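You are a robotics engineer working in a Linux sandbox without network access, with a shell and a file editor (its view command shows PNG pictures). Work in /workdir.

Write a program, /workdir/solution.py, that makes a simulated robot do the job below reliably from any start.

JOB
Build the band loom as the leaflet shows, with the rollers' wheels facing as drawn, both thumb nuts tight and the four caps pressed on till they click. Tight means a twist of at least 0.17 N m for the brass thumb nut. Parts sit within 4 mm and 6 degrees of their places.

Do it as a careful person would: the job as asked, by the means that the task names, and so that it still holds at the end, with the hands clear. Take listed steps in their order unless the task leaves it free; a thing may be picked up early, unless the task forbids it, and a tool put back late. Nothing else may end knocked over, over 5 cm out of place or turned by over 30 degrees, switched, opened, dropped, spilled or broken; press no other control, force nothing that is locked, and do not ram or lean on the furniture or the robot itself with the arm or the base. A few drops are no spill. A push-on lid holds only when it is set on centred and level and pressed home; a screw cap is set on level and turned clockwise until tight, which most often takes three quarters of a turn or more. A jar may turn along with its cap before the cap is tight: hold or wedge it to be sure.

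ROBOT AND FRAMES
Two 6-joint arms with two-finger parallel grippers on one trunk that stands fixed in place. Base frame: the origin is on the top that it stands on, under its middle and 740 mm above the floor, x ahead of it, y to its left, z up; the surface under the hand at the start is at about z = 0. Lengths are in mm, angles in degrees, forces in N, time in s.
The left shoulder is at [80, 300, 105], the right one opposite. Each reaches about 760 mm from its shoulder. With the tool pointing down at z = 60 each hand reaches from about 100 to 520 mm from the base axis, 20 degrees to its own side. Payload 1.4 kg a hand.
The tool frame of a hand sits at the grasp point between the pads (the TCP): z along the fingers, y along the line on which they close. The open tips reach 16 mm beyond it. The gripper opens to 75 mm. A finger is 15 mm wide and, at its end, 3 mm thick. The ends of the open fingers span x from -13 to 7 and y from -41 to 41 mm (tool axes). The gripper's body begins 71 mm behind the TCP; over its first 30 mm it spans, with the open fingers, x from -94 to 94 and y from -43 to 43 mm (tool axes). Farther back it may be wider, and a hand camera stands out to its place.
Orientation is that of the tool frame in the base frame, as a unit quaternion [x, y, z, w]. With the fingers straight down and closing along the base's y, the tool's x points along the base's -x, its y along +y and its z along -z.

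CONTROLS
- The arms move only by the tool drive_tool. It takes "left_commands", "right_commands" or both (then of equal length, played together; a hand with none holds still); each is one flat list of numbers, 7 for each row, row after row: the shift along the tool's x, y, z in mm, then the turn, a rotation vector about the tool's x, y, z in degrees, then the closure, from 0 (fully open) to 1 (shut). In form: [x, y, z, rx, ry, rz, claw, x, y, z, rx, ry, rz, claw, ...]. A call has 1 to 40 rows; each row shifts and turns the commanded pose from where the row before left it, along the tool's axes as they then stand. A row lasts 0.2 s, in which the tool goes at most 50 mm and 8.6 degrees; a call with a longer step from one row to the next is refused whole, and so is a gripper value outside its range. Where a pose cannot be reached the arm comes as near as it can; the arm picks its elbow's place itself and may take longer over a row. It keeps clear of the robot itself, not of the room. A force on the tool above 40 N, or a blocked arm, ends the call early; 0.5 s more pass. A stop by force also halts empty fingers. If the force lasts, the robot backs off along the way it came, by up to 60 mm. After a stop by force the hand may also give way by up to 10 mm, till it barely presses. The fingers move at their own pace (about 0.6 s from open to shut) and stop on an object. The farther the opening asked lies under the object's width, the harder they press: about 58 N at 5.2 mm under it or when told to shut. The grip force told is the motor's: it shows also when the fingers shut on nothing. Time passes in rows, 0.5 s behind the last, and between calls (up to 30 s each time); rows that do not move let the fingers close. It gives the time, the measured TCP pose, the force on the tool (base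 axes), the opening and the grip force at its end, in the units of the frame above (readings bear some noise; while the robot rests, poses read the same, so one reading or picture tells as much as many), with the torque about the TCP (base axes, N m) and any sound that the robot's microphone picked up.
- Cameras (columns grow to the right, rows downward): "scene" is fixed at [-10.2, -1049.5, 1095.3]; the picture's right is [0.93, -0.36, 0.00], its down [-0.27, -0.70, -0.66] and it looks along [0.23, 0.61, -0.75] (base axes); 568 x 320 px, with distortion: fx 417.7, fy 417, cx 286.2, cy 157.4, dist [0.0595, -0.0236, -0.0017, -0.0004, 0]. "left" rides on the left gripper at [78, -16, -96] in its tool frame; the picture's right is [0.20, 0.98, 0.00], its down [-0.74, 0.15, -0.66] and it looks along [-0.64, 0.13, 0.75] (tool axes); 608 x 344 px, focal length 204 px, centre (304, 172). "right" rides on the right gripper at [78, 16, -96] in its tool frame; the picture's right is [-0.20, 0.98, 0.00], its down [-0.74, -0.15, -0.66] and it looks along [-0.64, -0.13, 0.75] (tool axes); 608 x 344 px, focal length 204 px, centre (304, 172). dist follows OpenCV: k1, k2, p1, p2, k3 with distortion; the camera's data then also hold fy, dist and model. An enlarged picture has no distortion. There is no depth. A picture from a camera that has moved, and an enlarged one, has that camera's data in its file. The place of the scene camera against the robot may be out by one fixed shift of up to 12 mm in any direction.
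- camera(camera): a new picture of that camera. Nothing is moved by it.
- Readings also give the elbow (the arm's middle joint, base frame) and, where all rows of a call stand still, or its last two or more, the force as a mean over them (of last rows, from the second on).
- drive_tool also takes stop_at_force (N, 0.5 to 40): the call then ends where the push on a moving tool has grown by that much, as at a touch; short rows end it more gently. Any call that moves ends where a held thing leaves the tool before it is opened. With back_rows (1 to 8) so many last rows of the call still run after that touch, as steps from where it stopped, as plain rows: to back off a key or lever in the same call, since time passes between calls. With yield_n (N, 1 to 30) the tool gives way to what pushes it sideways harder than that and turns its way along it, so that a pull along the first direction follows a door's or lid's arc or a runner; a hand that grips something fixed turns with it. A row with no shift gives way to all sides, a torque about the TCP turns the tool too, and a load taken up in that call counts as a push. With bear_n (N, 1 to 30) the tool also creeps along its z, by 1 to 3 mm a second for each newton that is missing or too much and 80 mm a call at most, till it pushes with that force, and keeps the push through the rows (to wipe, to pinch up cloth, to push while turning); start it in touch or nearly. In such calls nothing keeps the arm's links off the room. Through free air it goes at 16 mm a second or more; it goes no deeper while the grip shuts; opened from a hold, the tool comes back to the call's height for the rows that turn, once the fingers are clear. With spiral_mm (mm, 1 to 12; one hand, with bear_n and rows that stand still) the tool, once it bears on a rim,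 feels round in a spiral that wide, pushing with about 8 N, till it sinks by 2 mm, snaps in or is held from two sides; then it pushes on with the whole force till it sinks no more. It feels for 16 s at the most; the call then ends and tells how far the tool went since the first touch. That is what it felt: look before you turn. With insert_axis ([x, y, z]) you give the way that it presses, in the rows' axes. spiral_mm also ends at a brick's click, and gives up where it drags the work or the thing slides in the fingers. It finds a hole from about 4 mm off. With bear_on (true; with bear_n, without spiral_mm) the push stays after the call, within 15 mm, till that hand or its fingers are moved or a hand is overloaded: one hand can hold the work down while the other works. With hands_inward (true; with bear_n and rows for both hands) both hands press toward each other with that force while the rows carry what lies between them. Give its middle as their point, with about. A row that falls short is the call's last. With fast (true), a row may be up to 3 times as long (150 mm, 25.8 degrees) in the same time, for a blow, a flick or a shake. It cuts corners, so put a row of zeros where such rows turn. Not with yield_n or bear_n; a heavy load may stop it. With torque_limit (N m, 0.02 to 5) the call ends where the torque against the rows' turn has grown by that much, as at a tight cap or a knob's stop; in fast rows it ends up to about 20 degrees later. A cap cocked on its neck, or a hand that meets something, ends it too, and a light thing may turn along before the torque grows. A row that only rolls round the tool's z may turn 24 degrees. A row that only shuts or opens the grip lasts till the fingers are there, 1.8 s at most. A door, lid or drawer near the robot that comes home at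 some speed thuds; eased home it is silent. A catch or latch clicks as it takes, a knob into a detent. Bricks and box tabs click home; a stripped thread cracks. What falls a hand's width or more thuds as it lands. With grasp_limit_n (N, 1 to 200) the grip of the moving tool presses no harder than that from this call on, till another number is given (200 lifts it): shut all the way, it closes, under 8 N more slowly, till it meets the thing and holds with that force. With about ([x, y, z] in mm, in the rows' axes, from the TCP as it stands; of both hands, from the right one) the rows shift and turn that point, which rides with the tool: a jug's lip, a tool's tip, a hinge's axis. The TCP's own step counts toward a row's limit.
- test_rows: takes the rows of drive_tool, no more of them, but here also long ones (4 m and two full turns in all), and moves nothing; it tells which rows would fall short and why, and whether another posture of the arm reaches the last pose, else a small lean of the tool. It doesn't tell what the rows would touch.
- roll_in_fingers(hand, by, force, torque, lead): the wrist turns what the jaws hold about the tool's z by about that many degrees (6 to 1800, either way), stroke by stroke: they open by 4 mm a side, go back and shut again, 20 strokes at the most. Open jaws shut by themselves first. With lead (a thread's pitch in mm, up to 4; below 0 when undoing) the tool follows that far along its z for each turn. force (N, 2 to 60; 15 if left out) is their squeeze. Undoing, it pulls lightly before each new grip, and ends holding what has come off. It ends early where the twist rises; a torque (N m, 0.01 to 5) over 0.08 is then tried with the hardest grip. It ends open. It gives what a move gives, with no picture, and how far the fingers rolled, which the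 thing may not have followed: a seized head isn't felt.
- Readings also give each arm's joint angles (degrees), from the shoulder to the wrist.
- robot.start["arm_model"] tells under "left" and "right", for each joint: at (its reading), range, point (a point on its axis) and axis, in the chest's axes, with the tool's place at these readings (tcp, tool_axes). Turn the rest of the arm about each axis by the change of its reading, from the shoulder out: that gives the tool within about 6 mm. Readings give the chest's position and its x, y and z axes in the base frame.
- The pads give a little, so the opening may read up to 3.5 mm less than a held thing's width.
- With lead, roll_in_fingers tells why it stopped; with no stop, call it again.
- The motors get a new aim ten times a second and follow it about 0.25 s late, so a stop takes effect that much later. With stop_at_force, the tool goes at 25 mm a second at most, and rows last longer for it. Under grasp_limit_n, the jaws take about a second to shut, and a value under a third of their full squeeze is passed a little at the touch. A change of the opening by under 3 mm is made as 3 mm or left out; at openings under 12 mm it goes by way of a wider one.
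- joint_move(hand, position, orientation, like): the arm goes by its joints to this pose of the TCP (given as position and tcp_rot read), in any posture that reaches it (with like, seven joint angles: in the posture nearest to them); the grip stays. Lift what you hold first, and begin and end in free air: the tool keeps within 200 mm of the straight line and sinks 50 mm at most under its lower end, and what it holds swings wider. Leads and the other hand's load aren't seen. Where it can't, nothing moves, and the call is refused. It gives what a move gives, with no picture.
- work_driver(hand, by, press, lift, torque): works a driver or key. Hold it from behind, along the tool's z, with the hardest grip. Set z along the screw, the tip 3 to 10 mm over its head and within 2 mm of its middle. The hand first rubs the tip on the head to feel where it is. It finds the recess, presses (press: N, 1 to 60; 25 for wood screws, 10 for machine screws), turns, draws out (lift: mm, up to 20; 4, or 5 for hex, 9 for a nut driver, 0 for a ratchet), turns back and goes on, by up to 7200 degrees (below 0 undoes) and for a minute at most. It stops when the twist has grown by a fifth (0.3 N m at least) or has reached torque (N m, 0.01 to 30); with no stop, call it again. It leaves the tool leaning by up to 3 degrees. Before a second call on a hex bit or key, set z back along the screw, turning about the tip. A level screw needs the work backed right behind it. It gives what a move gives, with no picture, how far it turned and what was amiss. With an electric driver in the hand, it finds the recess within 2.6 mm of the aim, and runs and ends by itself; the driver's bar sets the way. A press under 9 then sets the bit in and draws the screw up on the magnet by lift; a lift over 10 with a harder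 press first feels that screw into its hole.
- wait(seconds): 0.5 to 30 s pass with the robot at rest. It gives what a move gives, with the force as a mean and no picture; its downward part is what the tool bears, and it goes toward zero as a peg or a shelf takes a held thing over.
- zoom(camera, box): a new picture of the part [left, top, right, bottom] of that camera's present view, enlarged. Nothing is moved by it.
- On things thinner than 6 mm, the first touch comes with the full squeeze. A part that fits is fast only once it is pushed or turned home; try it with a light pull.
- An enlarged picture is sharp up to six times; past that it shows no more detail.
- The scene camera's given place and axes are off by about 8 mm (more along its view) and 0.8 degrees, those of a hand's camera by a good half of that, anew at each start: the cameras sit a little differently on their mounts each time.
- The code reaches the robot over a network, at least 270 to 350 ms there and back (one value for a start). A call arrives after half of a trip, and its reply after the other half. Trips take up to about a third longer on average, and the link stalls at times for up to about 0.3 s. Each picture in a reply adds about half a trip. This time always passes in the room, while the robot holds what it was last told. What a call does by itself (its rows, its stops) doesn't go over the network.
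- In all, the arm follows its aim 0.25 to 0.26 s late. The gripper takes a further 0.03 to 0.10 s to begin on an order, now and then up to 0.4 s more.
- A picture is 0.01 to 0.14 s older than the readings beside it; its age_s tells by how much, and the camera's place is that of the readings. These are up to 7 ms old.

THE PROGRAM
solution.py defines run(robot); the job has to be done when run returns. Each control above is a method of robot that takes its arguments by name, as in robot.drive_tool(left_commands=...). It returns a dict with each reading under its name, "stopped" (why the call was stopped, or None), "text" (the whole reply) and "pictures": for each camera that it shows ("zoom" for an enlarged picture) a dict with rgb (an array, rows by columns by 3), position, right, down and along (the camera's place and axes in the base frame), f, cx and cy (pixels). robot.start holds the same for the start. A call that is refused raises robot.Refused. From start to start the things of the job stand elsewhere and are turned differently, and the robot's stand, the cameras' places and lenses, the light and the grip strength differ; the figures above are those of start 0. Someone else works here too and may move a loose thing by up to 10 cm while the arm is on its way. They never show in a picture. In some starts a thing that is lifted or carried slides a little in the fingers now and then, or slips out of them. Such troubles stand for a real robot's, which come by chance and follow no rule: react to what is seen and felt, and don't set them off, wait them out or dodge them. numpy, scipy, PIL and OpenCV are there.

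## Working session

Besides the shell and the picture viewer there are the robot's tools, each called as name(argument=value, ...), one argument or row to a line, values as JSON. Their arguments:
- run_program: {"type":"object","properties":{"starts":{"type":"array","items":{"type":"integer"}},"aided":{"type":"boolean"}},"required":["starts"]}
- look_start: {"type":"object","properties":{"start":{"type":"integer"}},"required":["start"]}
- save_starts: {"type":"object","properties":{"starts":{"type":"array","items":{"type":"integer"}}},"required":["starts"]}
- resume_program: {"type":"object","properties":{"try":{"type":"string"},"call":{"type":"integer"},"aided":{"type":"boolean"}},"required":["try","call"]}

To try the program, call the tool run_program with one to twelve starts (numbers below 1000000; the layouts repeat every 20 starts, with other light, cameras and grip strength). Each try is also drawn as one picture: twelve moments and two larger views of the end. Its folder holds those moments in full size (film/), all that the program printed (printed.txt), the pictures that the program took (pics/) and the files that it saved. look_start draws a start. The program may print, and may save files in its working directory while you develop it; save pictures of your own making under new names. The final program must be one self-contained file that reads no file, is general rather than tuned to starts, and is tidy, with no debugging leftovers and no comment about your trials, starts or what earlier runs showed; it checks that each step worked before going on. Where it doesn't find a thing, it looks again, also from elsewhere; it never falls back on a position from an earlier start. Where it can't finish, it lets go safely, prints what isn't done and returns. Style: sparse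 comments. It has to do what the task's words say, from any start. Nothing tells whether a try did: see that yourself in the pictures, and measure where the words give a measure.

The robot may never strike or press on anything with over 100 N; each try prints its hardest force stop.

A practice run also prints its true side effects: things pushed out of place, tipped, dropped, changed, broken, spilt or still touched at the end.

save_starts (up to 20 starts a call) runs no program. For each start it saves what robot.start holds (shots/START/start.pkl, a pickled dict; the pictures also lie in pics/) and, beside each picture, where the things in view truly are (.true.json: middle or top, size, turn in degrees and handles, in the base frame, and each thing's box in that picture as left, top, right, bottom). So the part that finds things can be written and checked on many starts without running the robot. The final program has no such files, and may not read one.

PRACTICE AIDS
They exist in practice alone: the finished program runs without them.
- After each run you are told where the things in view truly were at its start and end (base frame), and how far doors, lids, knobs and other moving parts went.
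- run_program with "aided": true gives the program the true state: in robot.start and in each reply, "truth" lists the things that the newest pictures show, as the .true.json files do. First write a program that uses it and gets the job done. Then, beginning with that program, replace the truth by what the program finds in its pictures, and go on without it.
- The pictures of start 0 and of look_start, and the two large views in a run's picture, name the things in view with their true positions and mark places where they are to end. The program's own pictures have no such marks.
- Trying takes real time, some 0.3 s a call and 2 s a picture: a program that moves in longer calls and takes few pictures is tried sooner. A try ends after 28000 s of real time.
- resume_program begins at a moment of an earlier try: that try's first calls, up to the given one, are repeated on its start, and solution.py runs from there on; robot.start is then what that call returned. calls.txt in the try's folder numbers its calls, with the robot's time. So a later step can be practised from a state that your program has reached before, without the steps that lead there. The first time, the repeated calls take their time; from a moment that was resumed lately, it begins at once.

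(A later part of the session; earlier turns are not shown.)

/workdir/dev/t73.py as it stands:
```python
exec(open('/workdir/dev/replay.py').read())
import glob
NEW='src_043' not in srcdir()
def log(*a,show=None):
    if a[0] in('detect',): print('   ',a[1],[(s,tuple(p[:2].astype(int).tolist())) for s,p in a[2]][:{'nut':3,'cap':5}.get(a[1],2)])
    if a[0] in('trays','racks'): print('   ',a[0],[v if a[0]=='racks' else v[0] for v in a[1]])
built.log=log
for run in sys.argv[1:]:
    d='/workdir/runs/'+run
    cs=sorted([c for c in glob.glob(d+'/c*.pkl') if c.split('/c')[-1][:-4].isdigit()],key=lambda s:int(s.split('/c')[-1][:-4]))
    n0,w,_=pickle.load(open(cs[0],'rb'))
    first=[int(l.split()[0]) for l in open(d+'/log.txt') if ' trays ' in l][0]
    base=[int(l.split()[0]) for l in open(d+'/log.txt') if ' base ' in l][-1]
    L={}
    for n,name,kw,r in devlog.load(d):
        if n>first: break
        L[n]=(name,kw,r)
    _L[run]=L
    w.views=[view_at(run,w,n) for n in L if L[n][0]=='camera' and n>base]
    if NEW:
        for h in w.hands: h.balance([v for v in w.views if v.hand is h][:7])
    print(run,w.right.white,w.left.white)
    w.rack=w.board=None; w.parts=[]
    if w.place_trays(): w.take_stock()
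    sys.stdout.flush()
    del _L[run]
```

```bash
cd /workdir && pkill -f t73.py; paste -d'\n' <(head -40 /tmp/old.txt) <(head -40 /tmp/new.txt) | cut -c1-170; export OMP_NUM_THREADS=1 OPENBLAS_NUM_THREADS=1; R="043_start136 043_start139 043_start124 043_start135"; (SRC=/workdir/dev/src_043 timeout 560 python3 dev/t73.py $R > /tmp/old.txt 2>&1 &) ; timeout 560 python3 dev/t73.py $R > /tmp/new.txt 2>&1; sleep 10; echo ------; paste -d'\n' /tmp/old.txt /tmp/new.txt | cut -c1-170
```

```text
042_start102 [178.58 166.25 153.27] [203.86 185.72 170.41]
042_start102 [181.37 168.15 152.44] [204.46 187.15 174.83]
    trays [1.0, 0.92, 0.39]
    trays [0.99, 0.92, 0.39]
    racks [np.float64(0.46), np.float64(0.45), np.float64(0.6), np.float64(1.05)]
    racks [np.float64(0.41), np.float64(0.49), np.float64(0.6), np.float64(1.05)]
    bar [(0.74, (599, -571))]
    bar [(0.75, (599, -571))]
    nut [(0.65, (239, -613)), (0.55, (194, -522))]
    nut [(0.63, (239, -613)), (0.51, (194, -522))]
    green roller [(0.77, (326, -440))]
    green roller [(0.76, (326, -440))]
    red roller [(0.77, (325, -511)), (0.44, (291, -511))]
    red roller [(0.78, (325, -511)), (0.44, (291, -511))]
    cap [(0.86, (449, -159)), (0.86, (463, -251)), (0.86, (488, -341)), (0.8, (490, -80)), (0.42, (642, -52))]
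    cap [(0.87, (445, -161)), (0.87, (488, -341)), (0.86, (463, -251)), (0.8, (490, -80)), (0.4, (640, -52))]
042_start103 [214.87 206.15 185.96] [191.89 182.88 165.23]
042_start103 [214.4 203.3 180.4] [195.9  185.25 167.11]
    trays [1.03, 0.99, 0.48]
    trays [1.04, 1.0, 0.48]
    racks [np.float64(0.57), np.float64(0.56), np.float64(0.53), np.float64(1.1)]
    racks [np.float64(0.57), np.float64(0.56), np.float64(0.53), np.float64(1.1)]
    bar [(0.87, (214, -348)), (0.31, (346, -95))]
    bar [(0.87, (214, -348)), (0.33, (346, -95))]
    nut [(0.82, (399, -600)), (0.62, (359, -377))]
    nut [(0.82, (399, -600)), (0.61, (359, -377))]
    green roller [(0.87, (345, -431))]
    green roller [(0.88, (345, -431))]
    red roller [(0.8, (349, -500)), (0.49, (387, -499))]
    red roller [(0.81, (349, -500)), (0.48, (387, -497))]
    cap [(0.87, (476, -265)), (0.84, (441, -322)), (0.82, (499, -162)), (0.8, (443, 1)), (0.41, (578, 17))]
    cap [(0.87, (476, -265)), (0.84, (441, -322)), (0.82, (499, -162)), (0.8, (443, 1)), (0.51, (236, -326))]
042_start104 [196.18 179.55 161.39] [203.75 190.   168.92]
042_start104 [199.72 181.45 161.5 ] [216.86 200.45 176.78]
    trays [0.94, 0.92, 0.55]
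    trays [0.94, 0.93, 0.56]
    racks [np.float64(0.45), np.float64(1.03), np.float64(0.38), np.float64(0.38)]
    racks [np.float64(0.45), np.float64(1.02), np.float64(0.38), np.float64(0.38)]
    bar [(0.82, (459, -397)), (0.32, (590, 78))]
    bar [(0.82, (459, -397))]
    nut [(0.7, (359, -541)), (0.57, (226, -369))]
    nut [(0.69, (359, -541)), (0.56, (226, -369))]
    green roller [(0.82, (329, -391))]
    green roller [(0.8, (329, -391))]
    red roller [(0.7, (326, -466)), (0.4, (292, -462))]
    red roller [(0.69, (326, -466)), (0.4, (292, -462))]
    cap [(0.92, (142, -186)), (0.9, (516, -285)), (0.89, (191, -205)), (0.79, (442, -227)), (0.33, (161, 62))]
    cap [(0.92, (142, -186)), (0.91, (516, -285)), (0.89, (191, -205)), (0.81, (442, -227)), (0.37, (41, 24))]
042_start105 [222.86 203.77 182.02] [195.19 183.35 162.51]
042_start105 [222.55 203.3  181.84] [195.93 183.35 159.96]
    trays [0.99, 0.81, 0.6]
    trays [1.0, 0.81, 0.6]
    racks [np.float64(0.6), np.float64(0.59), np.float64(0.46), np.float64(1.07)]
    racks [np.float64(0.6), np.float64(0.59), np.float64(0.46), np.float64(1.06)]
    bar [(0.89, (431, -313))]
    bar [(0.89, (431, -313))]
    nut [(0.68, (431, -60)), (0.67, (493, -64))]
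    nut [(0.68, (431, -60)), (0.67, (493, -64))]
    green roller [(0.86, (305, -276))]
    green roller [(0.86, (305, -276))]
    red roller [(0.65, (284, -344)), (0.47, (249, -334))]
    red roller [(0.65, (284, -344)), (0.47, (249, -334))]
    cap [(0.86, (550, -384)), (0.78, (201, 51)), (0.72, (446, 14)), (0.69, (478, 99)), (0.36, (564, 296))]
    cap [(0.86, (550, -384)), (0.78, (201, 51)), (0.72, (446, 14)), (0.69, (478, 99)), (0.36, (564, 296))]
042_start106 [185.46 167.68 151.68] [195.99 187.15 171.58]
042_start106 [185.12 166.25 148.91] [195.23 187.15 170.82]
    trays [1.01, 0.92, 0.49]
    trays [1.01, 0.92, 0.5]
    racks [np.float64(0.34), np.float64(0.47), np.float64(0.46), np.float64(1.11)]
    racks [np.float64(0.34), np.float64(0.47), np.float64(0.46), np.float64(1.11)]
    bar [(0.82, (469, -76)), (0.33, (346, -5))]
    bar [(0.83, (469, -76)), (0.33, (346, -5))]
    nut [(0.79, (427, -484)), (0.7, (355, -533))]
    nut [(0.79, (427, -485)), (0.71, (355, -533))]
    green roller [(0.67, (255, -327)), (0.33, (246, -292))]
    green roller [(0.68, (255, -327)), (0.33, (246, -292))]
    red roller [(0.72, (256, -401)), (0.45, (219, -401))]
    red roller [(0.72, (256, -401)), (0.45, (219, -401))]
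    cap [(0.85, (132, -102)), (0.79, (505, -224)), (0.78, (445, -218)), (0.57, (425, 40)), (0.4, (85, 214))]
    cap [(0.85, (132, -102)), (0.79, (505, -224)), (0.78, (445, -218)), (0.75, (429, 37)), (0.4, (85, 214))]
------
043_start136 [210.84 242.25 222.31] [215.73 209.   189.28]
043_start136 [275.49 242.25 200.34] [223.96 209.   181.71]
    trays [0.91, 0.62, 0.31]
    trays [0.96, 0.93, 0.56]
    racks [np.float64(0.5), np.float64(1.05), np.float64(0.7), np.float64(0.66)]
    racks [np.float64(0.49), np.float64(1.02), np.float64(0.7), np.float64(0.67)]
    bar [(0.63, (422, -441)), (0.34, (409, -419))]
    bar [(0.81, (418, -446)), (0.4, (259, 139))]
    nut [(0.69, (198, -572))]
    nut [(0.81, (201, -571)), (0.7, (431, -566))]
    green roller [(0.75, (285, -388))]
    green roller [(0.9, (286, -387))]
    red roller [(0.71, (286, -459)), (0.5, (324, -457))]
    red roller [(0.67, (286, -460)), (0.44, (324, -457))]
    cap [(0.84, (379, -103)), (0.81, (458, -32)), (0.78, (453, -232)), (0.65, (163, -231)), (0.44, (523, 43))]
    cap [(0.86, (164, -232)), (0.76, (458, -32)), (0.76, (451, -233)), (0.68, (379, -103)), (0.45, (523, 43))]
043_start139 [224.32 217.55 202.89] [238.83 230.85 214.04]
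043_start139 [223.64 215.65 196.38] [259.85 240.35 222.48]
    trays [0.96, 0.88, 0.42]
    trays [0.98, 0.89, 0.47]
    racks [np.float64(0.54), np.float64(1.05), np.float64(0.46), np.float64(0.4)]
    racks [np.float64(0.54), np.float64(1.03), np.float64(0.46), np.float64(0.4)]
    bar [(0.86, (387, -457))]
    bar [(0.84, (387, -457))]
    nut [(0.64, (460, -301)), (0.62, (509, -377))]
    nut [(0.65, (460, -301)), (0.61, (509, -377))]
    green roller [(0.55, (261, -493))]
    green roller [(0.54, (261, -493))]
    red roller [(0.54, (281, -563)), (0.38, (245, -573))]
    red roller [(0.55, (281, -563)), (0.38, (245, -573))]
    cap [(0.88, (515, -58)), (0.81, (181, -342)), (0.81, (476, -171)), (0.74, (508, -306)), (0.36, (313, -545))]
    cap [(0.87, (515, -58)), (0.82, (182, -340)), (0.81, (475, -171)), (0.73, (511, -311)), (0.37, (313, -545))]
043_start124 [233.98 212.32 194.21] [192.51 183.35 170.42]
043_start124 [236.98 213.75 191.28] [199.24 190.95 177.43]
    trays [0.95, 0.89, 0.49]
    trays [0.95, 0.89, 0.49]
    racks [np.float64(0.52), np.float64(1.06), np.float64(0.55), np.float64(0.39)]
    racks [np.float64(0.52), np.float64(1.06), np.float64(0.55), np.float64(0.39)]
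    bar [(0.81, (457, -394))]
    bar [(0.81, (458, -394)), (0.35, (600, 77))]
    nut [(0.69, (357, -543)), (0.51, (225, -368))]
    nut [(0.71, (357, -544)), (0.51, (225, -368))]
    green roller [(0.8, (328, -391))]
    green roller [(0.79, (328, -391))]
    red roller [(0.69, (326, -462)), (0.44, (290, -463))]
    red roller [(0.69, (325, -464)), (0.44, (290, -463))]
    cap [(0.86, (144, -187)), (0.86, (513, -285)), (0.85, (193, -206)), (0.79, (442, -227)), (0.41, (95, 216))]
    cap [(0.86, (142, -188)), (0.86, (513, -285)), (0.85, (193, -206)), (0.79, (442, -227)), (0.41, (95, 216))]
043_start135 [185.32 169.57 156.18] [149.16 135.85 119.15]
043_start135 [185.46 170.05 156.98] [159.35 145.35 129.63]
    trays [1.02, 0.96, 0.55]
    trays [1.02, 0.95, 0.55]
    racks [np.float64(0.51), np.float64(1.15), np.float64(0.47), np.float64(0.46)]
    racks [np.float64(0.51), np.float64(1.15), np.float64(0.47), np.float64(0.45)]
    bar [(0.88, (404, -173)), (0.37, (467, 107))]
    bar [(0.87, (403, -170)), (0.37, (402, -192))]
    nut [(0.8, (345, -226)), (0.61, (337, -387))]
    nut [(0.8, (345, -226)), (0.61, (337, -387))]
    green roller [(0.66, (197, -419))]
    green roller [(0.66, (197, -419))]
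    red roller [(0.59, (205, -492)), (0.35, (173, -493))]
    red roller [(0.6, (205, -492)), (0.39, (170, -494))]
    cap [(0.89, (339, -98)), (0.89, (128, -187)), (0.83, (86, -73)), (0.75, (390, -35)), (0.41, (533, -76))]
    cap [(0.89, (339, -98)), (0.88, (130, -189)), (0.83, (86, -73)), (0.75, (390, -35)), (0.4, (535, -78))]
```

```bash
cd /workdir; for r in runs/03[4-9]_start* runs/04*_start*; do grep -h -E "Trying|Stopped|Not done" $r/printed.txt | sed "s|^[0-9]* ||; s|^|$(basename $r) |"; done | awk '{r=$1; $1=""; a[$0]=a[$0]" "r; n[$0]++} END{for(k in a) print n[k], k, "|", a[k]}' | sort -rn | sed 's/_start/:/g' | cut -c1-230; ls -d runs/03[4-9]_start* runs/04*_start* | wc -l
```

```text
17  Trying the card pack again: the base is not where it was |  037:47 037:47 037:47 037:47 037:47 037:47 038:44 038:44 038:44 038:44 038:44 038:44 038:44 038:44 038:44 038:44 038:44
10  Trying the nut again: the fingers can't get round the nut |  038:44 038:44 038:44 038:44 038:44 038:44 038:44 038:44 038:44 038:44
8  Trying the nut again: the nut lies otherwise than planned |  037:44 038:40 038:44 038:64 042:103 042:104 042:104 043:124
4  Trying the red roller again: the red roller does not seem to sit right |  042:105 042:116 043:130 043:134
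4  Trying the nut again: the nut is not where it was |  037:49 038:95 043:136 043:136
4  Trying the cap again: the cap is not where it was |  038:96 042:103 042:112 042:117
3  Trying the nut again: out of reach |  038:44 039:44 040:24
3  Trying the comb again: the comb does not go in |  038:64 042:104 042:106
2  Trying the nut again: the nut is lost |  043:136 043:136
2  Trying the card pack again: the fingers can't get round the card pack |  037:44 037:50
2  Trying the card pack again: the card pack is not seen in the fingers |  038:44 038:44
2  Trying the cap again: the cap lies otherwise than planned |  042:103 042:117
2  Trying the bar again: the bar is not where it was |  037:45 043:135
1  Trying the red roller again: stopped in row 4 (right hand): the held thing left the tool; the commanded pose is now the measured one |  037:75
1  Trying the post again: the post does not seem to sit right |  042:105
1  Trying the post again: out of reach |  042:113
1  Trying the nut again: the nut does not go in |  038:50
1  Trying the nut again: stopped in row 7 (right hand): the held thing left the tool; the commanded pose is now the measured one |  042:113
1  Trying the nut again: no nut is within reach |  043:136
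1  Trying the comb again: the comb is not seen in the fingers |  038:64
1  Trying the comb again: the comb is not in its place |  043:136
1  Trying the comb again: the comb is lost |  038:64
1  Trying the comb again: out of reach |  038:58
1  Trying the card pack again: the card pack does not seem to sit right |  042:117
1  Trying the card pack again: out of reach |  037:47
1  Trying the cap again: the cap is not seen in the fingers |  042:117
1  Trying the cap again: out of reach |  038:95
1  Stopped: the base is not where it was |  038:44
1  Not done: card pack |  038:44
87
```

```bash
cd /workdir && cat src/g_plan.py
```

```text
# Where the pads may take each kind of part: their middle, the line they close on, the width there and a cost.
HOLDS = {
    BAR: [((0, y, z), axis, width, abs(y) / 8) for y in (0, -16, 16, -32, 32) for z, axis, width in ((3, X, 22), (0, Z, 12))],
    NUT: [(rot(Z, a) @ (0, y, 2.6), rot(Z, a) @ X, 25, abs(y)) for a in range(0, 180, 15) for y in (0, 3.5, -3.5)],
    POST: [((0, 0, 0), Y, 12, 0), ((0, 0, -8), X, 50, 3)],
    CAP: [((0, 0, 4), Y, 22, 0), ((0, 0, 4), X, 32, 1), ((0, 0, 13), X, 32, 6)],
    COMB: [((0, y, z), X, 8, abs(y) / 10 + (z - 5) / 15) for y in (0, -18, 18) for z in (5, 20)],
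    PACK: [((0, 0, 8), Y, 12, 0), ((0, 0, 18), Y, 12, 1), ((0, 0, 8), X, 58, 6)],
    **{kind: [((0, y, 0), X, width, abs(y + 6) / 12) for y in (-6, -22, 10, 22)] for kind, width in ((GREEN, 26), (RED, 32))},
}
# For parts that lie hemmed in: how far askew the fingers may close, and how far they may stay behind the pads' middle.
MAKESHIFTS = {BAR: ((0, 11), (25, 4), (-25, 4), (45, 4), (-45, 4)), CAP: ((0, 11), (22, 4), (-22, 4)), NUT: ((0, 12),)}
FINGERTIP = block((-6, 7), (0,), (15.5,))


class Grip:
    """A hand's pose in the frame of the part that it holds. Closing askew, it first turns the part on the table."""

    def __init__(self, hand, kind, T, width, askew=None):
        self.hand, self.pose, self.width, self.merit = hand, T, width, 0.0
        self.askew, self.approach = askew is not None, T if askew is None else askew
        self.opening = min(75, width + 16 + 0.8 * gap(T, self.approach)[1])
        self.stand_off = 38 - apply(inv(T), kind.shape.corners())[:, 2].min()


def nut_grip(hand, tilt):
    return Grip(hand, NUT, backed(pose(2.6 * Z, rot(Y, tilt) @ DOWN), 12.4), 25)


def tool_poses(kind, T, floor, skew, behind):
    """The ways in which a tool may stand on a part at T with its tips over the floor: (cost, pose, width, pose askew)."""
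    for centre, axis, width, cost in HOLDS[kind]:
        axis = T[:3, :3] @ axis
        if abs(axis[2]) > 0.25 or skew and (width != 22 or abs(centre[1]) > 20):
            continue
        down = axis * axis[2] - Z
        for y, tilt in itertools.product((axis, -axis), range(-56, 57, 8)):
            z = rot(y, tilt) @ down / norm(down)
            tool = pose(apply(T, centre), np.c_[np.cross(y, z), y, z])
            back = max(behind, (apply(tool, FINGERTIP)[:, 2].min() - floor - 2) / z[2])
            askew = inv(T) @ backed(pose(tool[:3, 3], rot(Z, skew) @ tool[:3, :3]), back) if skew else None
            if back < 12.5:
                extra = abs(tilt) / 16 + (tilt / 32) ** 2 + abs(skew) / 3 + (behind - 4) / 4
                yield cost + extra, inv(T) @ backed(tool, back), width, askew


class Planner:
    """Chooses the hand, the grip and, if one grip can't do it, a place to set the part down on the way."""

    def __init__(self, shop, part, step, coming=()):
        self.shop, self.part, self.kind, self.tried = shop, part, part.kind, step.tried
        self.goal, self.rise = shop.base @ step.goal, step.entry + 18
        self.obstacles, self.sweeps = {hand: shop.obstacles(hand, part, True, coming) for hand in shop.hands}, {}

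    def sweep(self, hand, tilt, rise):
        """How far a hand, tilted so, can turn the nut at the goal in one stroke, and the yaw at which it begins."""
        if (hand, tilt, rise) not in self.sweeps:
            grip, places = nut_grip(hand, tilt), [flat(*self.goal[:3, 3], -10 * k) for k in range(36)]
            free = [self.ease(grip, T, 8) > -3 for T in places] * 2 + [False]
            runs = sorted(((free.index(False, k) - k, k) for k in range(36) if free[k]), reverse=True)
            count, k = next((run for run in runs if self.ease(grip, places[run[1]], rise) > -3), (0, 0))
            self.sweeps[hand, tilt, rise] = min(200, 10 * count - 20), -10 * k
        return self.sweeps[hand, tilt, rise]

    def turning_grip(self, hands):
        """The grip that turns the nut best: (grip, span, yaw)."""
        hand, tilt = max(itertools.product(hands, (0, 8, 16, 24, -8, -16, -24)), key=lambda v: self.sweep(*v, 8)[0] - 3 * abs(v[1]))
        return nut_grip(hand, tilt), *self.sweep(hand, tilt, 8)

    def ease(self, grip, T, rise=24, least=-np.inf, graze=0):
        """Zero if the grip has all the room it wants at a part at T and up to rise above; less if it is tight, or -inf."""
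        hand, tool, obstacles = grip.hand, T @ grip.pose, self.obstacles[grip.hand]
        at = hand.arm.angles(tool)
        margin = hand.chain.margin(at)
        if margin >= 2:
            margin = min(margin, hand.chain.margin(hand.arm.angles(shifted(tool, rise * Z))))
        ease = -max(0, 9 - margin) * 0.6
        if margin < 2 or ease <= least:
            return -np.inf
        before = hand.arm.angles(hand.leaning(backed(tool, grip.stand_off)))
        if hand.chain.margin(before) < 1:
            return -np.inf
        points = gripper_points(round(grip.opening))
        tips = points[:, 2] > 5
        room = obstacles.clearance(hand, at, points[~tips])
        shut = gripper_points(round(grip.width))
        if room < 2.5:
            return -np.inf
        rub = max(0, 0.5 - obstacles.clearance(hand, at, np.r_[points[tips], shut[shut[:, 2] > -15]]))
        if rub > graze:
            return -np.inf
        room = min(room, obstacles.clearance(hand, before, gripper_points(75)))
        ease -= max(0, 8 - room) * 0.8 + 3 * hand.folded(at) + 12 * hand.cramped(before) + 3 * (rub + graze)
        if room < 2.5 or ease <= least:
            return -np.inf
        if hand.near_body(at):
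            lifted = hand.arm.angles(hand.leaning(shifted(tool, 42 * Z)))
            if lifted is None or not hand.reaches([before, at, lifted]):
                return -np.inf
        return ease

    def blindness(self, hand, tool, points):
        """The cost of other things hiding these points from the hand's camera."""
        return 12 * max(0, self.obstacles[hand].cover(tool @ hand.mount, points) - 0.25)

    def swings_free(self, grip, T):
        """Whether a part at T meets nothing as the fingers turn it."""
        things, turned = Obstacles(self.shop.things(self.part)), T @ grip.approach @ inv(grip.pose)
        corners = self.kind.shape.corners()
        return all(things.distance(apply(blend(T, turned, t), corners) + 2 * Z, table=False) > 1 for t in (0.5, 1))

    def grips(self, T, graze=0):
        """The grips for a part at T, the best first; makeshift ones if there is no good one, grazing ones if there is none."""
        found, bottom = [], apply(T, self.kind.shape.corners())[:, 2].min()
        floor = max(bottom, self.shop.floor(T[:3, 3]))
        T = shifted(T, min(floor - bottom, 5) * Z)
        for skew, behind in ((0, 4), *MAKESHIFTS.get(self.kind, ())):
            poses = tool_poses(self.kind, T, min(floor, bottom + 5), skew, behind)
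            for (cost, G, width, askew), hand in itertools.product(poses, self.shop.hands):
                grip = Grip(hand, self.kind, G, width, askew)
                cost += 3 * sum(other.hand is hand and max(gap(other.approach, grip.approach)) < 6 for other in self.part.tried)
                grip.merit = self.ease(grip, T @ grip.approach @ inv(G), graze=graze) - cost
                if grip.merit > -np.inf and (not skew or self.swings_free(grip, T)):
                    grip.merit -= self.blindness(hand, backed(T @ grip.approach, grip.stand_off - 8), self.kind.top(T))
                    found.append(grip)
            if not skew and any(grip.merit > -10 for grip in found):
                break
        return sorted(found, key=lambda grip: -grip.merit) if found or graze else self.grips(T, 2)

    def awkwardness(self, grip, tool):
        """The cost of building in with a stretched arm, with fingers that may land on the post, or in a way that has failed."""
        q = grip.hand.arm.angles(tool)
        cost = 0.5 * max(0, 40 - (0 if q is None else q[2])) + 8 * (self.kind is CAP and grip.width > 25)
        return cost + 3 * sum(hand is grip.hand and gap(T, tool)[1] < 12 for hand, T in self.tried)

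    def placing(self, grip, T, final, least=-np.inf):
        """The easiest way to set a gripped part at T or a pose that looks the same: (ease, pose)."""
        best = (least, None)
        if final and self.kind is NUT:
            tilt = 8 * round(np.degrees(np.arcsin(grip.pose[2, 0])) / 8)
            span, yaw = self.sweep(grip.hand, tilt, self.rise) if abs(tilt) <= 32 and grip.pose[2, 2] < 0 else (0, 0)
            yaw -= yaw_of(grip.pose @ inv(nut_grip(grip.hand, tilt).pose))
            return (span / 40 - 5, flat(*T[:3, 3], yaw)) if span > 50 else best
        for twin in self.kind.twins:
            tool = T @ twin @ grip.pose
            if tool[2, 2] < -0.5 and abs(tool[2, 1]) < (0.15 if self.kind in (GREEN, RED) else 0.4):
                cost = gap(tool, self.part.pose @ grip.pose)[1] / 120 + (1 + tool[2, 2]) * 2
                cost += final and self.awkwardness(grip, tool)
                ease = self.ease(grip, T @ twin, self.rise if final else 24, best[0] + cost) - cost
                if final and ease > best[0]:
                    lift = (self.rise - 14) * Z
                    ease -= self.blindness(grip.hand, shifted(tool, lift), self.kind.foot(shifted(T, lift)))
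                best = max(best, (ease, T @ twin), key=lambda v: v[0])
        return best

    def direct(self, grips, T, final):
        """The best of these grips for carrying the part to T: (merit, grip, pose)."""
        best = (-np.inf, None, None)
        for grip in grips:
            if grip.merit > best[0]:
                ease, place = self.placing(grip, T, final, best[0] - grip.merit)
                if place is not None and grip.merit + ease > best[0]:
                    best = (grip.merit + ease, grip, place)
        return best

    def free_spots(self):
        """Clear places on the table, first those that both hands reach best."""
        spots = grid((150, 450), (-260, 200), 20)
        ring = np.c_[circle(1, 16), np.zeros(16)] * np.ptp(self.kind.shape.corners(), axis=0).max() / 2
        rated = []
        for spot in spots:
            room = self.obstacles[self.shop.left].distance(spot + np.r_[ring, ring / 2] + 8 * Z, 45, False)
            near, far = sorted(norm(spot - hand.arm.foot[:3, 3] - hand.chain.foot) for hand in self.shop.hands)
            rated += [(2 * room - far, spot)] * bool(room > 15 and near > 215)
        return [spot for _, spot in peaks(rated, 60, 3)]

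    def stations(self):
        """For each free spot, the poses in which the part may be set down there."""
        rests = self.kind.rests[:1] if tilt_of(self.part.pose) < 120 or self.kind is not CAP else self.kind.rests[1::2]
        for spot in self.free_spots():
            yield [flat(*spot, yaw) @ rest for rest in rests for yaw in range(0, 360, 30)
                   if yaw == 0 or self.kind is not NUT and (yaw < 180 or self.kind in (GREEN, RED) or rest[2, 2] < 0.5)]

    def choose(self, grips, final=True):
        """The first move toward the goal with one of these grips: (grip, where the part goes, whether that is the goal)."""
        merit, grip, place = self.direct(grips if final else [], self.goal, True)
        best = (merit + (12 if self.kind is COMB else 5), grip, place, True)
        for poses in self.stations() if best[0] < 0 else ():
            for T in poses:
                merit, grip, place = self.direct(grips, T, False)
                if merit > best[0]:
                    onward = self.grips(T)
                    if T[2, 2] > 0.5:
                        merit += self.direct(onward, self.goal, True)[0]
                    else:
                        merit += max([grip.merit for grip in onward], default=-np.inf)
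                    best = max(best, (merit, grip, place, False), key=lambda v: v[0])
            if best[0] > -6:
                break
        log("plan", self.kind.name, self.part.pose[:3, 3].round(), best[1] and (best[1].hand.name, "final" if best[3] else best[2][:2, 3].round(), round(float(best[0]), 1), round(180 - tilt_of(best[1].pose)), best[1].width))
        return best[1:]
```

```bash
cd /workdir && cat src/a_geom.py src/c_parts.py; cat tools/build.py
```

```text
"""Builds the band loom with two arms, steering by the hand cameras. Units: mm, degrees, N."""
import contextlib
import functools
import itertools
import re

import cv2
import numpy as np
from scipy.ndimage import gaussian_filter1d
from scipy.optimize import least_squares
from scipy.spatial import ConvexHull
from scipy.spatial.transform import Rotation

X, Y, Z = np.eye(3)
DOWN = np.diag([-1.0, 1.0, -1.0])


def rot(axis, degrees):
    return cv2.Rodrigues(np.asarray(axis, float) * np.radians(degrees))[0]


def rotvec(R):
    return Rotation.from_matrix(R[:3, :3]).as_rotvec(degrees=True)


def pose(p=(0, 0, 0), R=np.eye(3)):
    T = np.eye(4)
    T[:3, :3], T[:3, 3] = R, p
    return T


def flat(x, y, z, yaw):
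    return pose((x, y, z), rot(Z, yaw))


def twist(v):
    return pose(v[:3], rot(v[3:6], 1))


def untwist(T):
    return np.r_[T[:3, 3], rotvec(T)]


def adjoint(T):
    """Carries a twist from the frame T into its parent."""
    A = np.kron(np.eye(2), T[:3, :3])
    A[:3, 3:] = np.radians(np.cross(T[:3, 3], T[:3, :3].T).T)
    return A


def inv(T):
    return pose(-T[:3, :3].T @ T[:3, 3], T[:3, :3].T)


def apply(T, points):
    return np.asarray(points, float) @ T[:3, :3].T + T[:3, 3]


def shifted(T, d):
    return pose(T[:3, 3] + d, T[:3, :3])


def backed(T, distance):
    return T @ pose(-distance * Z)


def norm(v):
    return np.linalg.norm(v, axis=-1)


def wrap(a, period=360):
    return (a + period / 2) % period - period / 2


def yaw_of(T):
    return np.degrees(np.arctan2(T[1, 0], T[0, 0]))


def tilt_of(T):
    return np.degrees(np.arccos(np.clip(T[2, 2], -1, 1)))


def gap(A, B):
    return norm(A[:3, 3] - B[:3, 3]), norm(rotvec(A[:3, :3].T @ B[:3, :3]))


def blend(A, B, t):
    R = A[:3, :3] @ rot(rotvec(A[:3, :3].T @ B[:3, :3]), t)
    return pose(A[:3, 3] + t * (B[:3, 3] - A[:3, 3]), R)


class Chain:
    """Kinematics of one arm, with the link sizes taken from robot.start["arm_model"]."""

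    def __init__(self, model, chest):
        T, points, axes = np.eye(4), [], []
        for i, zero in ((0, 0), (1, 0), (3, 90), (4, 90), (5, 90), (6, 0)):
            axis, point = T[:3, :3] @ model["axis"][i], apply(T, model["point"][i])
            points.append(point + chest)
            axes.append(axis)
            R = rot(axis, zero - model["at"][i])
            T = pose(point - R @ point, R) @ T
        self.sign = np.sign(axes[0][2])
        self.foot = points[0] * (1, 1, 0)
        wrist = np.array([points[5][0], points[0][1], points[4][2]])
        joints = [self.foot, points[1], points[2], points[3], wrist, apply(T, model["tcp"]) + chest]
        self.links = np.diff(joints, axis=0) * (1, 0, 1)
        self.range = np.delete(np.array(model["range"], float), 2, axis=0)

    def frames(self, q):
        s = self.sign
        turns = [rot(Z, s * q[0]), rot(Y, q[1]), rot(Y, q[2] - 90), rot(Y, q[3] - 90),
                 rot(X, s * (90 - q[4])) @ rot(Z, -s * q[5])]
        R, points = np.eye(3), [self.foot]
        for turn, link in zip(turns, self.links):
            R = R @ turn
            points.append(points[-1] + R @ link)
        return np.array(points), pose(points[-1], R @ DOWN)

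    def fk(self, q):
        return self.frames(q)[1]

    def jacobian(self, q):
        """Twist of the tool, in its own frame, for one degree of each joint."""
        back = inv(self.fk(q))
        return np.array([untwist(back @ self.fk(q + 0.01 * e)) for e in np.eye(6)]).T / 0.01

    def ik(self, T):
        s, (shoulder, upper, fore, drop, tool) = self.sign, self.links
        R = T[:3, :3] @ DOWN
        wrist = T[:3, 3] - R @ tool - self.foot
        yaw = np.degrees(np.arctan2(wrist[1], wrist[0]))
        R = rot(Z, -yaw) @ R
        pitch = np.degrees(np.arctan2(R[0, 2], R[2, 2]))
        side = np.degrees(np.arcsin(np.clip(-R[1, 2], -1, 1)))
        roll = np.degrees(np.arctan2(R[1, 0], R[1, 1]))
        r, _, h = rot(Z, -yaw) @ wrist - rot(Y, pitch) @ drop - shoulder
        a, b, c = norm(upper), norm(fore), np.hypot(r, h)
        if not abs(a - b) + 1 < c < a + b - 0.01:
            return None
        lean = np.degrees(np.arctan2(r, h) - np.arccos((a * a + c * c - b * b) / (2 * a * c)))
        bend = np.degrees(np.arccos((c * c - a * a - b * b) / (2 * a * b)) + np.arctan2(fore[2], fore[0]))
        return np.array([s * yaw, lean, bend, pitch + 180 - lean - bend, 90 - s * side, -s * roll])

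    def margin(self, q):
        """Degrees left to the nearest joint stop; the stretched elbow counts as one."""
        if q is None:
            return -90.0
        return min((q - self.range[:, 0]).min(), (self.range[:, 1] - q).min(), (q[2] - 25) / 2)


class Kinematics:
    """Where a tool truly is at given joint readings: the chain, corrected by fitted errors.

    The errors are the foot's place, the joints' zeros, their play, their sag and the tool's seat."""
    USUAL = np.array([(0, 0, -8, 0, 0, 0), (0, -0.6, -0.3, 0, 0, 0), (-0.15, 0, -0.015, -0.01, -0.045, -0.035),
                      (0, 0.3, 0.4, 0.15, 0, 0), (0, 0, -2.5, 0, 0, 0)]).ravel()
    SPREAD = np.array([(15, 12, 6, 0.8, 0.8, 1), (2, 1, 1, 4, 3.5, 2), (0.03, 0.02, 0.02, 0.02, 0.03, 0.03),
                       (0.01, 0.4, 0.4, 0.3, 0.01, 0.01), (0.7, 0.7, 1.5, 0.2, 0.2, 0.2)]).ravel()

    def __init__(self, chain):
        self.chain = chain
        self.set(np.zeros(30))

    def set(self, x):
        self.x = x
        foot, self.zero, self.play, self.sag, seat = (self.USUAL + x * self.SPREAD).reshape(5, 6)
        self.foot, self.seat = pose(self.chain.foot) @ twist(foot) @ pose(-self.chain.foot), twist(seat)

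    def levers(self, q):
        r = norm((self.chain.frames(q)[0] - self.chain.foot)[:, :2])
        return np.array([0, r[4] - r[1], r[4] - r[2], (r[4] + r[5]) / 2 - r[3], 0, 0]) / 300

    def true_angles(self, q, way):
        return q + self.zero + self.play * way + self.sag * self.levers(q)

    def tool(self, q, way=0):
        return self.foot @ self.chain.fk(self.true_angles(q, way)) @ self.seat

    def angles(self, T, way=0):
        q = self.chain.ik(inv(self.foot) @ T @ inv(self.seat))
        return None if q is None else 2 * (q - self.zero) - self.true_angles(q - self.zero, way) + self.zero

    def slopes(self, q, way):
        """Twist of the tool, in its own frame, for one unit of each error."""
        J = self.chain.jacobian(self.true_angles(q, way))
        foot = adjoint(inv(self.tool(q, way)) @ pose(self.chain.foot))
        return np.c_[foot, J, J * way, J * self.levers(q), np.eye(6)] * self.SPREAD


class Calibration:
    """Fits both arms' errors and the place of the loom's base to all views of that base."""
    FLOOR = np.diag([0.3, 0.3, 0.3, 0.08, 0.08, 0.08]) ** 2

    def __init__(self, arms, base):
        self.arms, self.base, self.views, self.cov = arms, base, [], np.eye(63)

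    def slopes(self, arm, q, way, in_tool):
        J = np.zeros((6, 63))
        k = 30 * self.arms.index(arm)
        J[:, k:k + 30] = adjoint(inv(in_tool)) @ arm.slopes(q, way)
        J[(0, 1, 5), (60, 61, 62)] = (-30, -30, -5)
        return J

    def doubt(self, arm, q, way):
        """Covariance of the base's place as the tool would see it now."""
        J = self.slopes(arm, q, way, inv(arm.tool(q, way)) @ self.base)
        return J @ self.cov @ J.T + self.FLOOR

    def add(self, arm, q, way, in_tool, cov):
        self.views.append((arm, q, way, in_tool, np.linalg.inv(np.linalg.cholesky(0.5 * cov + self.FLOOR))))
        for _ in range(3):
            H, g = np.eye(63), np.r_[self.arms[0].x, self.arms[1].x, 0, 0, 0]
            for arm, q, way, in_tool, W in self.views:
                J = W @ self.slopes(arm, q, way, in_tool)
                r = W @ untwist(inv(self.base) @ arm.tool(q, way) @ in_tool)
                H, g = H + J.T @ J, g + J.T @ r
            self.cov = np.linalg.inv(H)
            step = -self.cov @ g
            for k, arm in enumerate(self.arms):
                arm.set(arm.x + step[30 * k:30 * k + 30])
            self.base = self.base @ flat(30 * step[60], 30 * step[61], 0, 5 * step[62])
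ALONG_X, ALONG_Y = np.array([Y, Z, X]).T, np.array([X, Z, -Y]).T
DECK, BLOCK, STUD_TIP = 24.0, 64.0, 85.5
POST_SLOTS = [(x, y) for x in (-135, 135) for y in (46, -46)]
STUDS = [(-66, 34), (-66, -34)]
CARD_SLOT, COMB_SLOT = (8, 0), (74, 0)
TRAY_FLOOR = 8.0
RACK_POSTS = [(x, y) for y in (-104, -39) for x in (41, -41)]


def block(x, y, z):
    return np.array(list(itertools.product(x, y, z)), float)


def base_shape():
    shape = Shape(4.0, 0.1).box(344.3, 132.2, 0, DECK).box(22, 100, DECK, BLOCK, (-66, 0))
    for at in POST_SLOTS:
        shape.opening(rectangle(50.7, 12.7) + at, DECK)
    for at in STUDS:
        shape.rod(2.9, BLOCK, STUD_TIP, at=at, rims=(False, True), bevel=0.6)
    return shape.opening(rectangle(59, 12.8) + CARD_SLOT, DECK).opening(rectangle(8.6, 90.6) + COMB_SLOT, DECK)


def tray_shape(width):
    x, y = width / 2, 145
    shape = Shape(6.0).prism(rectangle(2 * x, 2 * y), 0, 14, convex=False).opening(rectangle(2 * x - 8, 2 * y - 8), 14)
    shape.solid(block((4 - x, x - 4), (4 - y, y - 4), (0, TRAY_FLOOR)))
    for s in (1, -1):
        shape.solid(block((s * x - 4 * s, s * x), (-y, y), (0, 14))).solid(block((-x, x), (s * y - 4 * s, s * y), (0, 14)))
    return shape


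def rails_shape():
    shape = Shape()
    for x, y, dx, dy in ((0, -104, 71, 12), (0, -39, 71, 12), (-35, 61, 36, 12), (49, 71, 10, 50)):
        shape.solid(block((x - dx, x + dx), (y - dy, y + dy), (0, 20)))
    return shape


def cradles_shape():
    shape = Shape()
    for x, y in itertools.product((-36, 36), (-97, -5)):
        shape.solid(block((x - 12, x + 12), (y - 5, y + 5), (0, 31)))
    return shape


def mast_shape():
    """The robot's own trunk; only its foot has edges to look for."""
    shape = Shape(4.0).rod(50, 0, 42)
    for radius, high in ((54, 58), (38, 125), (24, 900)):
        shape.solid([(x, y, z) for x, y in circle(radius, 12) for z in (43, high)])
    return shape


def post_shape():
    half = np.array([(25, -46), (25, 6), (18, 45.5), (7.5, 45.5), (5.5, 43.5), (5.5, 9), (2.9, 6)])
    shape = Shape(2.5, 0.2, 8).prism(np.r_[half, half[::-1] * (-1, 1)], -6, 6, ALONG_Y, convex=False)
    for s in (1, -1):
        shape.solid([(s * x, y, z) for x, z in [*half[:6], (5.5, -46)] for y in (-6, 6)])
    return shape.solid(block((-6.5, 6.5), (-6, 6), (-46, 6)))


def roller_shape(wound):
    """The origin is the middle of the drum; the wheel is on the -y side."""
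    shape = Shape(2.5).rod(17.7, 53.5, 67, ALONG_Y, bevel=1.2).rod(13, -39.5, 39.5, ALONG_Y, bevel=1.0)
    shape.rod(5, 39.5, 53.5, ALONG_Y, rims=(False, False)).rod(5, -57, -39.5, ALONG_Y, rims=(True, False), bevel=0.4)
    return shape.rod(15.9, -31.7, 31.7, ALONG_Y) if wound else shape


def cap_shape():
    outline = [(11, -10), (11, 10), (-11, 10), (-11, -10), (-6.3, -10), (-6.3, -1), (6.3, -1), (6.3, -10)]
    shape = Shape(1.5, 0.3).prism(np.array(outline), -16, 16, ALONG_X, convex=False)
    for y, z in (((6.3, 11), (-10, 10)), ((-11, -6.3), (-10, 10)), ((-11, 11), (-1, 10))):
        shape.solid(block((-16, 16), y, z))
    return shape


def nut_shape():
    shape = Shape(2.0).rod(12.65, -1.65, 6.5, bevel=0.4).rod(6.5, -6.5, -1.65, rims=(True, False))
    return shape.opening(circle(3.5, 12), 6.5)


def bar_shape():
    shape = Shape(2.5, 0.2).box(22, 100, -6, 6)
    for y, frame in itertools.product((-34, 34), (np.eye(3), DOWN)):
        shape.opening(circle(3.75, 12) + (0, y), 6, frame)
    return shape


def comb_shape():
    return Shape(2.5, 0.1, 8).box(8, 90, -39, 39)


def pack_shape():
    corner = 24.5 + 4.5 * circle(1, 16)[:5]
    shape = Shape(2.5, 0.1, 4).prism(np.concatenate([corner @ rot(Z, -90 * k)[:2, :2] for k in range(4)]), -6, 6, ALONG_Y)
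    for at in rectangle(49, 49):
        shape.rod(4.5, -6, 6, ALONG_Y, at, (False, False))
    for out, sign in itertools.product((X, Z, -X, -Z), (1, -1)):  # both sides of the white threads
        side = sign * np.cross(out, Y)
        shape.line(29.2 * out + 0.35 * side - 6 * Y, 29.2 * out + 0.35 * side + 6 * Y, out, out, -side)
    del shape.solids[1:]
    return shape


def finger_edges(opening):
    shape = Shape(2.0)
    outer = np.array([(5.3, 3.35, 12), (5.7, 7.4, -12), (5.7, 23.3, -50.2)]) + Y * opening / 2
    inner = np.array([(-6.8, -0.4, 13.4), (-56.5, 2.6, -41.4)]) + Y * opening / 2
    for side in (1, -1):
        for line, out in ((outer[:2], side), (outer[1:], side), (inner, -side)):
            shape.line(*line * (1, side, 1), (0.6, 0, -0.8), (0.6, 0, -0.8), out * Y)
    return shape


# Sections through a finger: z, the least x and the thickness.
FINGER = np.array([(15, -6, 3), (-12, -30, 7.5), (-52, -66, 25), (-71, -84, 25)])


@functools.lru_cache(200)
def gripper_shape(opening):
    shape = Shape().solid(block((-94, 8), (-43, 43), (-101, -68)))
    for s, k in itertools.product((1, -1), range(3)):
        shape.solid([(x, s * (opening / 2 + y), z) for z, back, thick in FINGER[k:k + 2] for x in (back, 6.5)
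                     for y in (0, thick)])
    return shape


@functools.lru_cache(200)
def gripper_points(opening):
    points = [block(np.linspace(-94, 10, 6), np.linspace(-45, 45, 5), (-71,)), block((-94, -44, 10), (-45, 0, 45), (-101,)),
              block((-94, -44, -6), (-38, 38), (-130, -160, -190)), block((72, 100), (-30, -10, 10, 30), (-92, -118)),
              block((15, 35, 55), (-14, 14), (-105,))]
    for z in (15, 8, 0, -10, -20, -31, -42, -54):
        back, thick = (np.interp(-z, -FINGER[:, 0], FINGER[:, k]) for k in (1, 2))
        ys = np.outer((1, -1), (opening / 2, opening / 2 + thick)).ravel()
        points.append(block(np.linspace(back, 7, 5 if z > 5 else 2 + int(-back / 9)), ys, (z,)))
    return np.concatenate(points)
"""src/*.py -> solution.py without the log calls"""
import ast,glob,re,sys
src='\n\n'.join(open(f).read() for f in sorted(glob.glob('/workdir/src/*.py')))
lines=src.split('\n'); tree=ast.parse(src); drop=set()
def islog(s): return isinstance(s,ast.Expr) and isinstance(s.value,ast.Call) and getattr(s.value.func,'id','')=='log'
for node in ast.walk(tree):
    for field in ('body','orelse','finalbody'):
        body=getattr(node,field,None)
        if isinstance(body,list) and body:
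            logs=[s for s in body if islog(s)]
            assert len(logs)<len(body),('only log in block at',body[0].lineno,lines[body[0].lineno-1])
            for s in logs: drop|=set(range(s.lineno-1,s.end_lineno))
out='\n'.join(l for i,l in enumerate(lines) if i not in drop)
assert not re.search(r'(?<![\w.])log\(',out)
compile(out,'solution.py','exec')
open(sys.argv[1] if len(sys.argv)>1 else '/workdir/solution.py','w').write(out); print(len(out.split('\n')),'lines')
```

```bash
cd /workdir && grep -c least_squares src/*.py; sed -i '/^from scipy.optimize import least_squares$/d' src/a_geom.py; grep -n least_squares src/*.py; timeout 500 python3 dev/t32.py 15 0 4 029_start3/c81 2>&1 | tail -15; tools/dev.sh; cp -r src dev/src_044
```

```text
src/a_geom.py:1
src/b_vision.py:0
src/c_parts.py:0
src/d_arm.py:0
src/e_find.py:0
src/f_shop.py:0
src/g_plan.py:0
src/h_hand.py:0
src/i_job.py:0
15 15s bar:R8 nut:R0(r200) nut:R0(r200) pos:L0 pos:L0 pos:R8 pos:R8 gre:R7 red:R8 cap:R8 cap:R8 cap:R8 cap:R8>L48 com:R24 car:L16
0 8s bar:R8 nut:R16(r200) nut:R32(r200) pos:L24 pos:L8 pos:R8 pos:R16 gre:R9 red:R9 cap:R24 cap:L16 cap:R0 cap:R24 com:R40 car:L0>R8
4 10s bar:R8 nut:R16(r200) nut:R0(r200) pos:L16 pos:L8 pos:R16 pos:R24 gre:R15 red:R9 cap:L24 cap:L24 cap:R0~ cap:R0 com:R48 car:L0>R8
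029_start3/c81 12s bar:R7 nut:R16(r200) nut:R0(r200) pos:L16 pos:L8 pos:R8 pos:R16 gre:R15 red:R8 cap:R16 cap:R16 cap:R8 cap:R8~ com:R32 car:L0>R8
```

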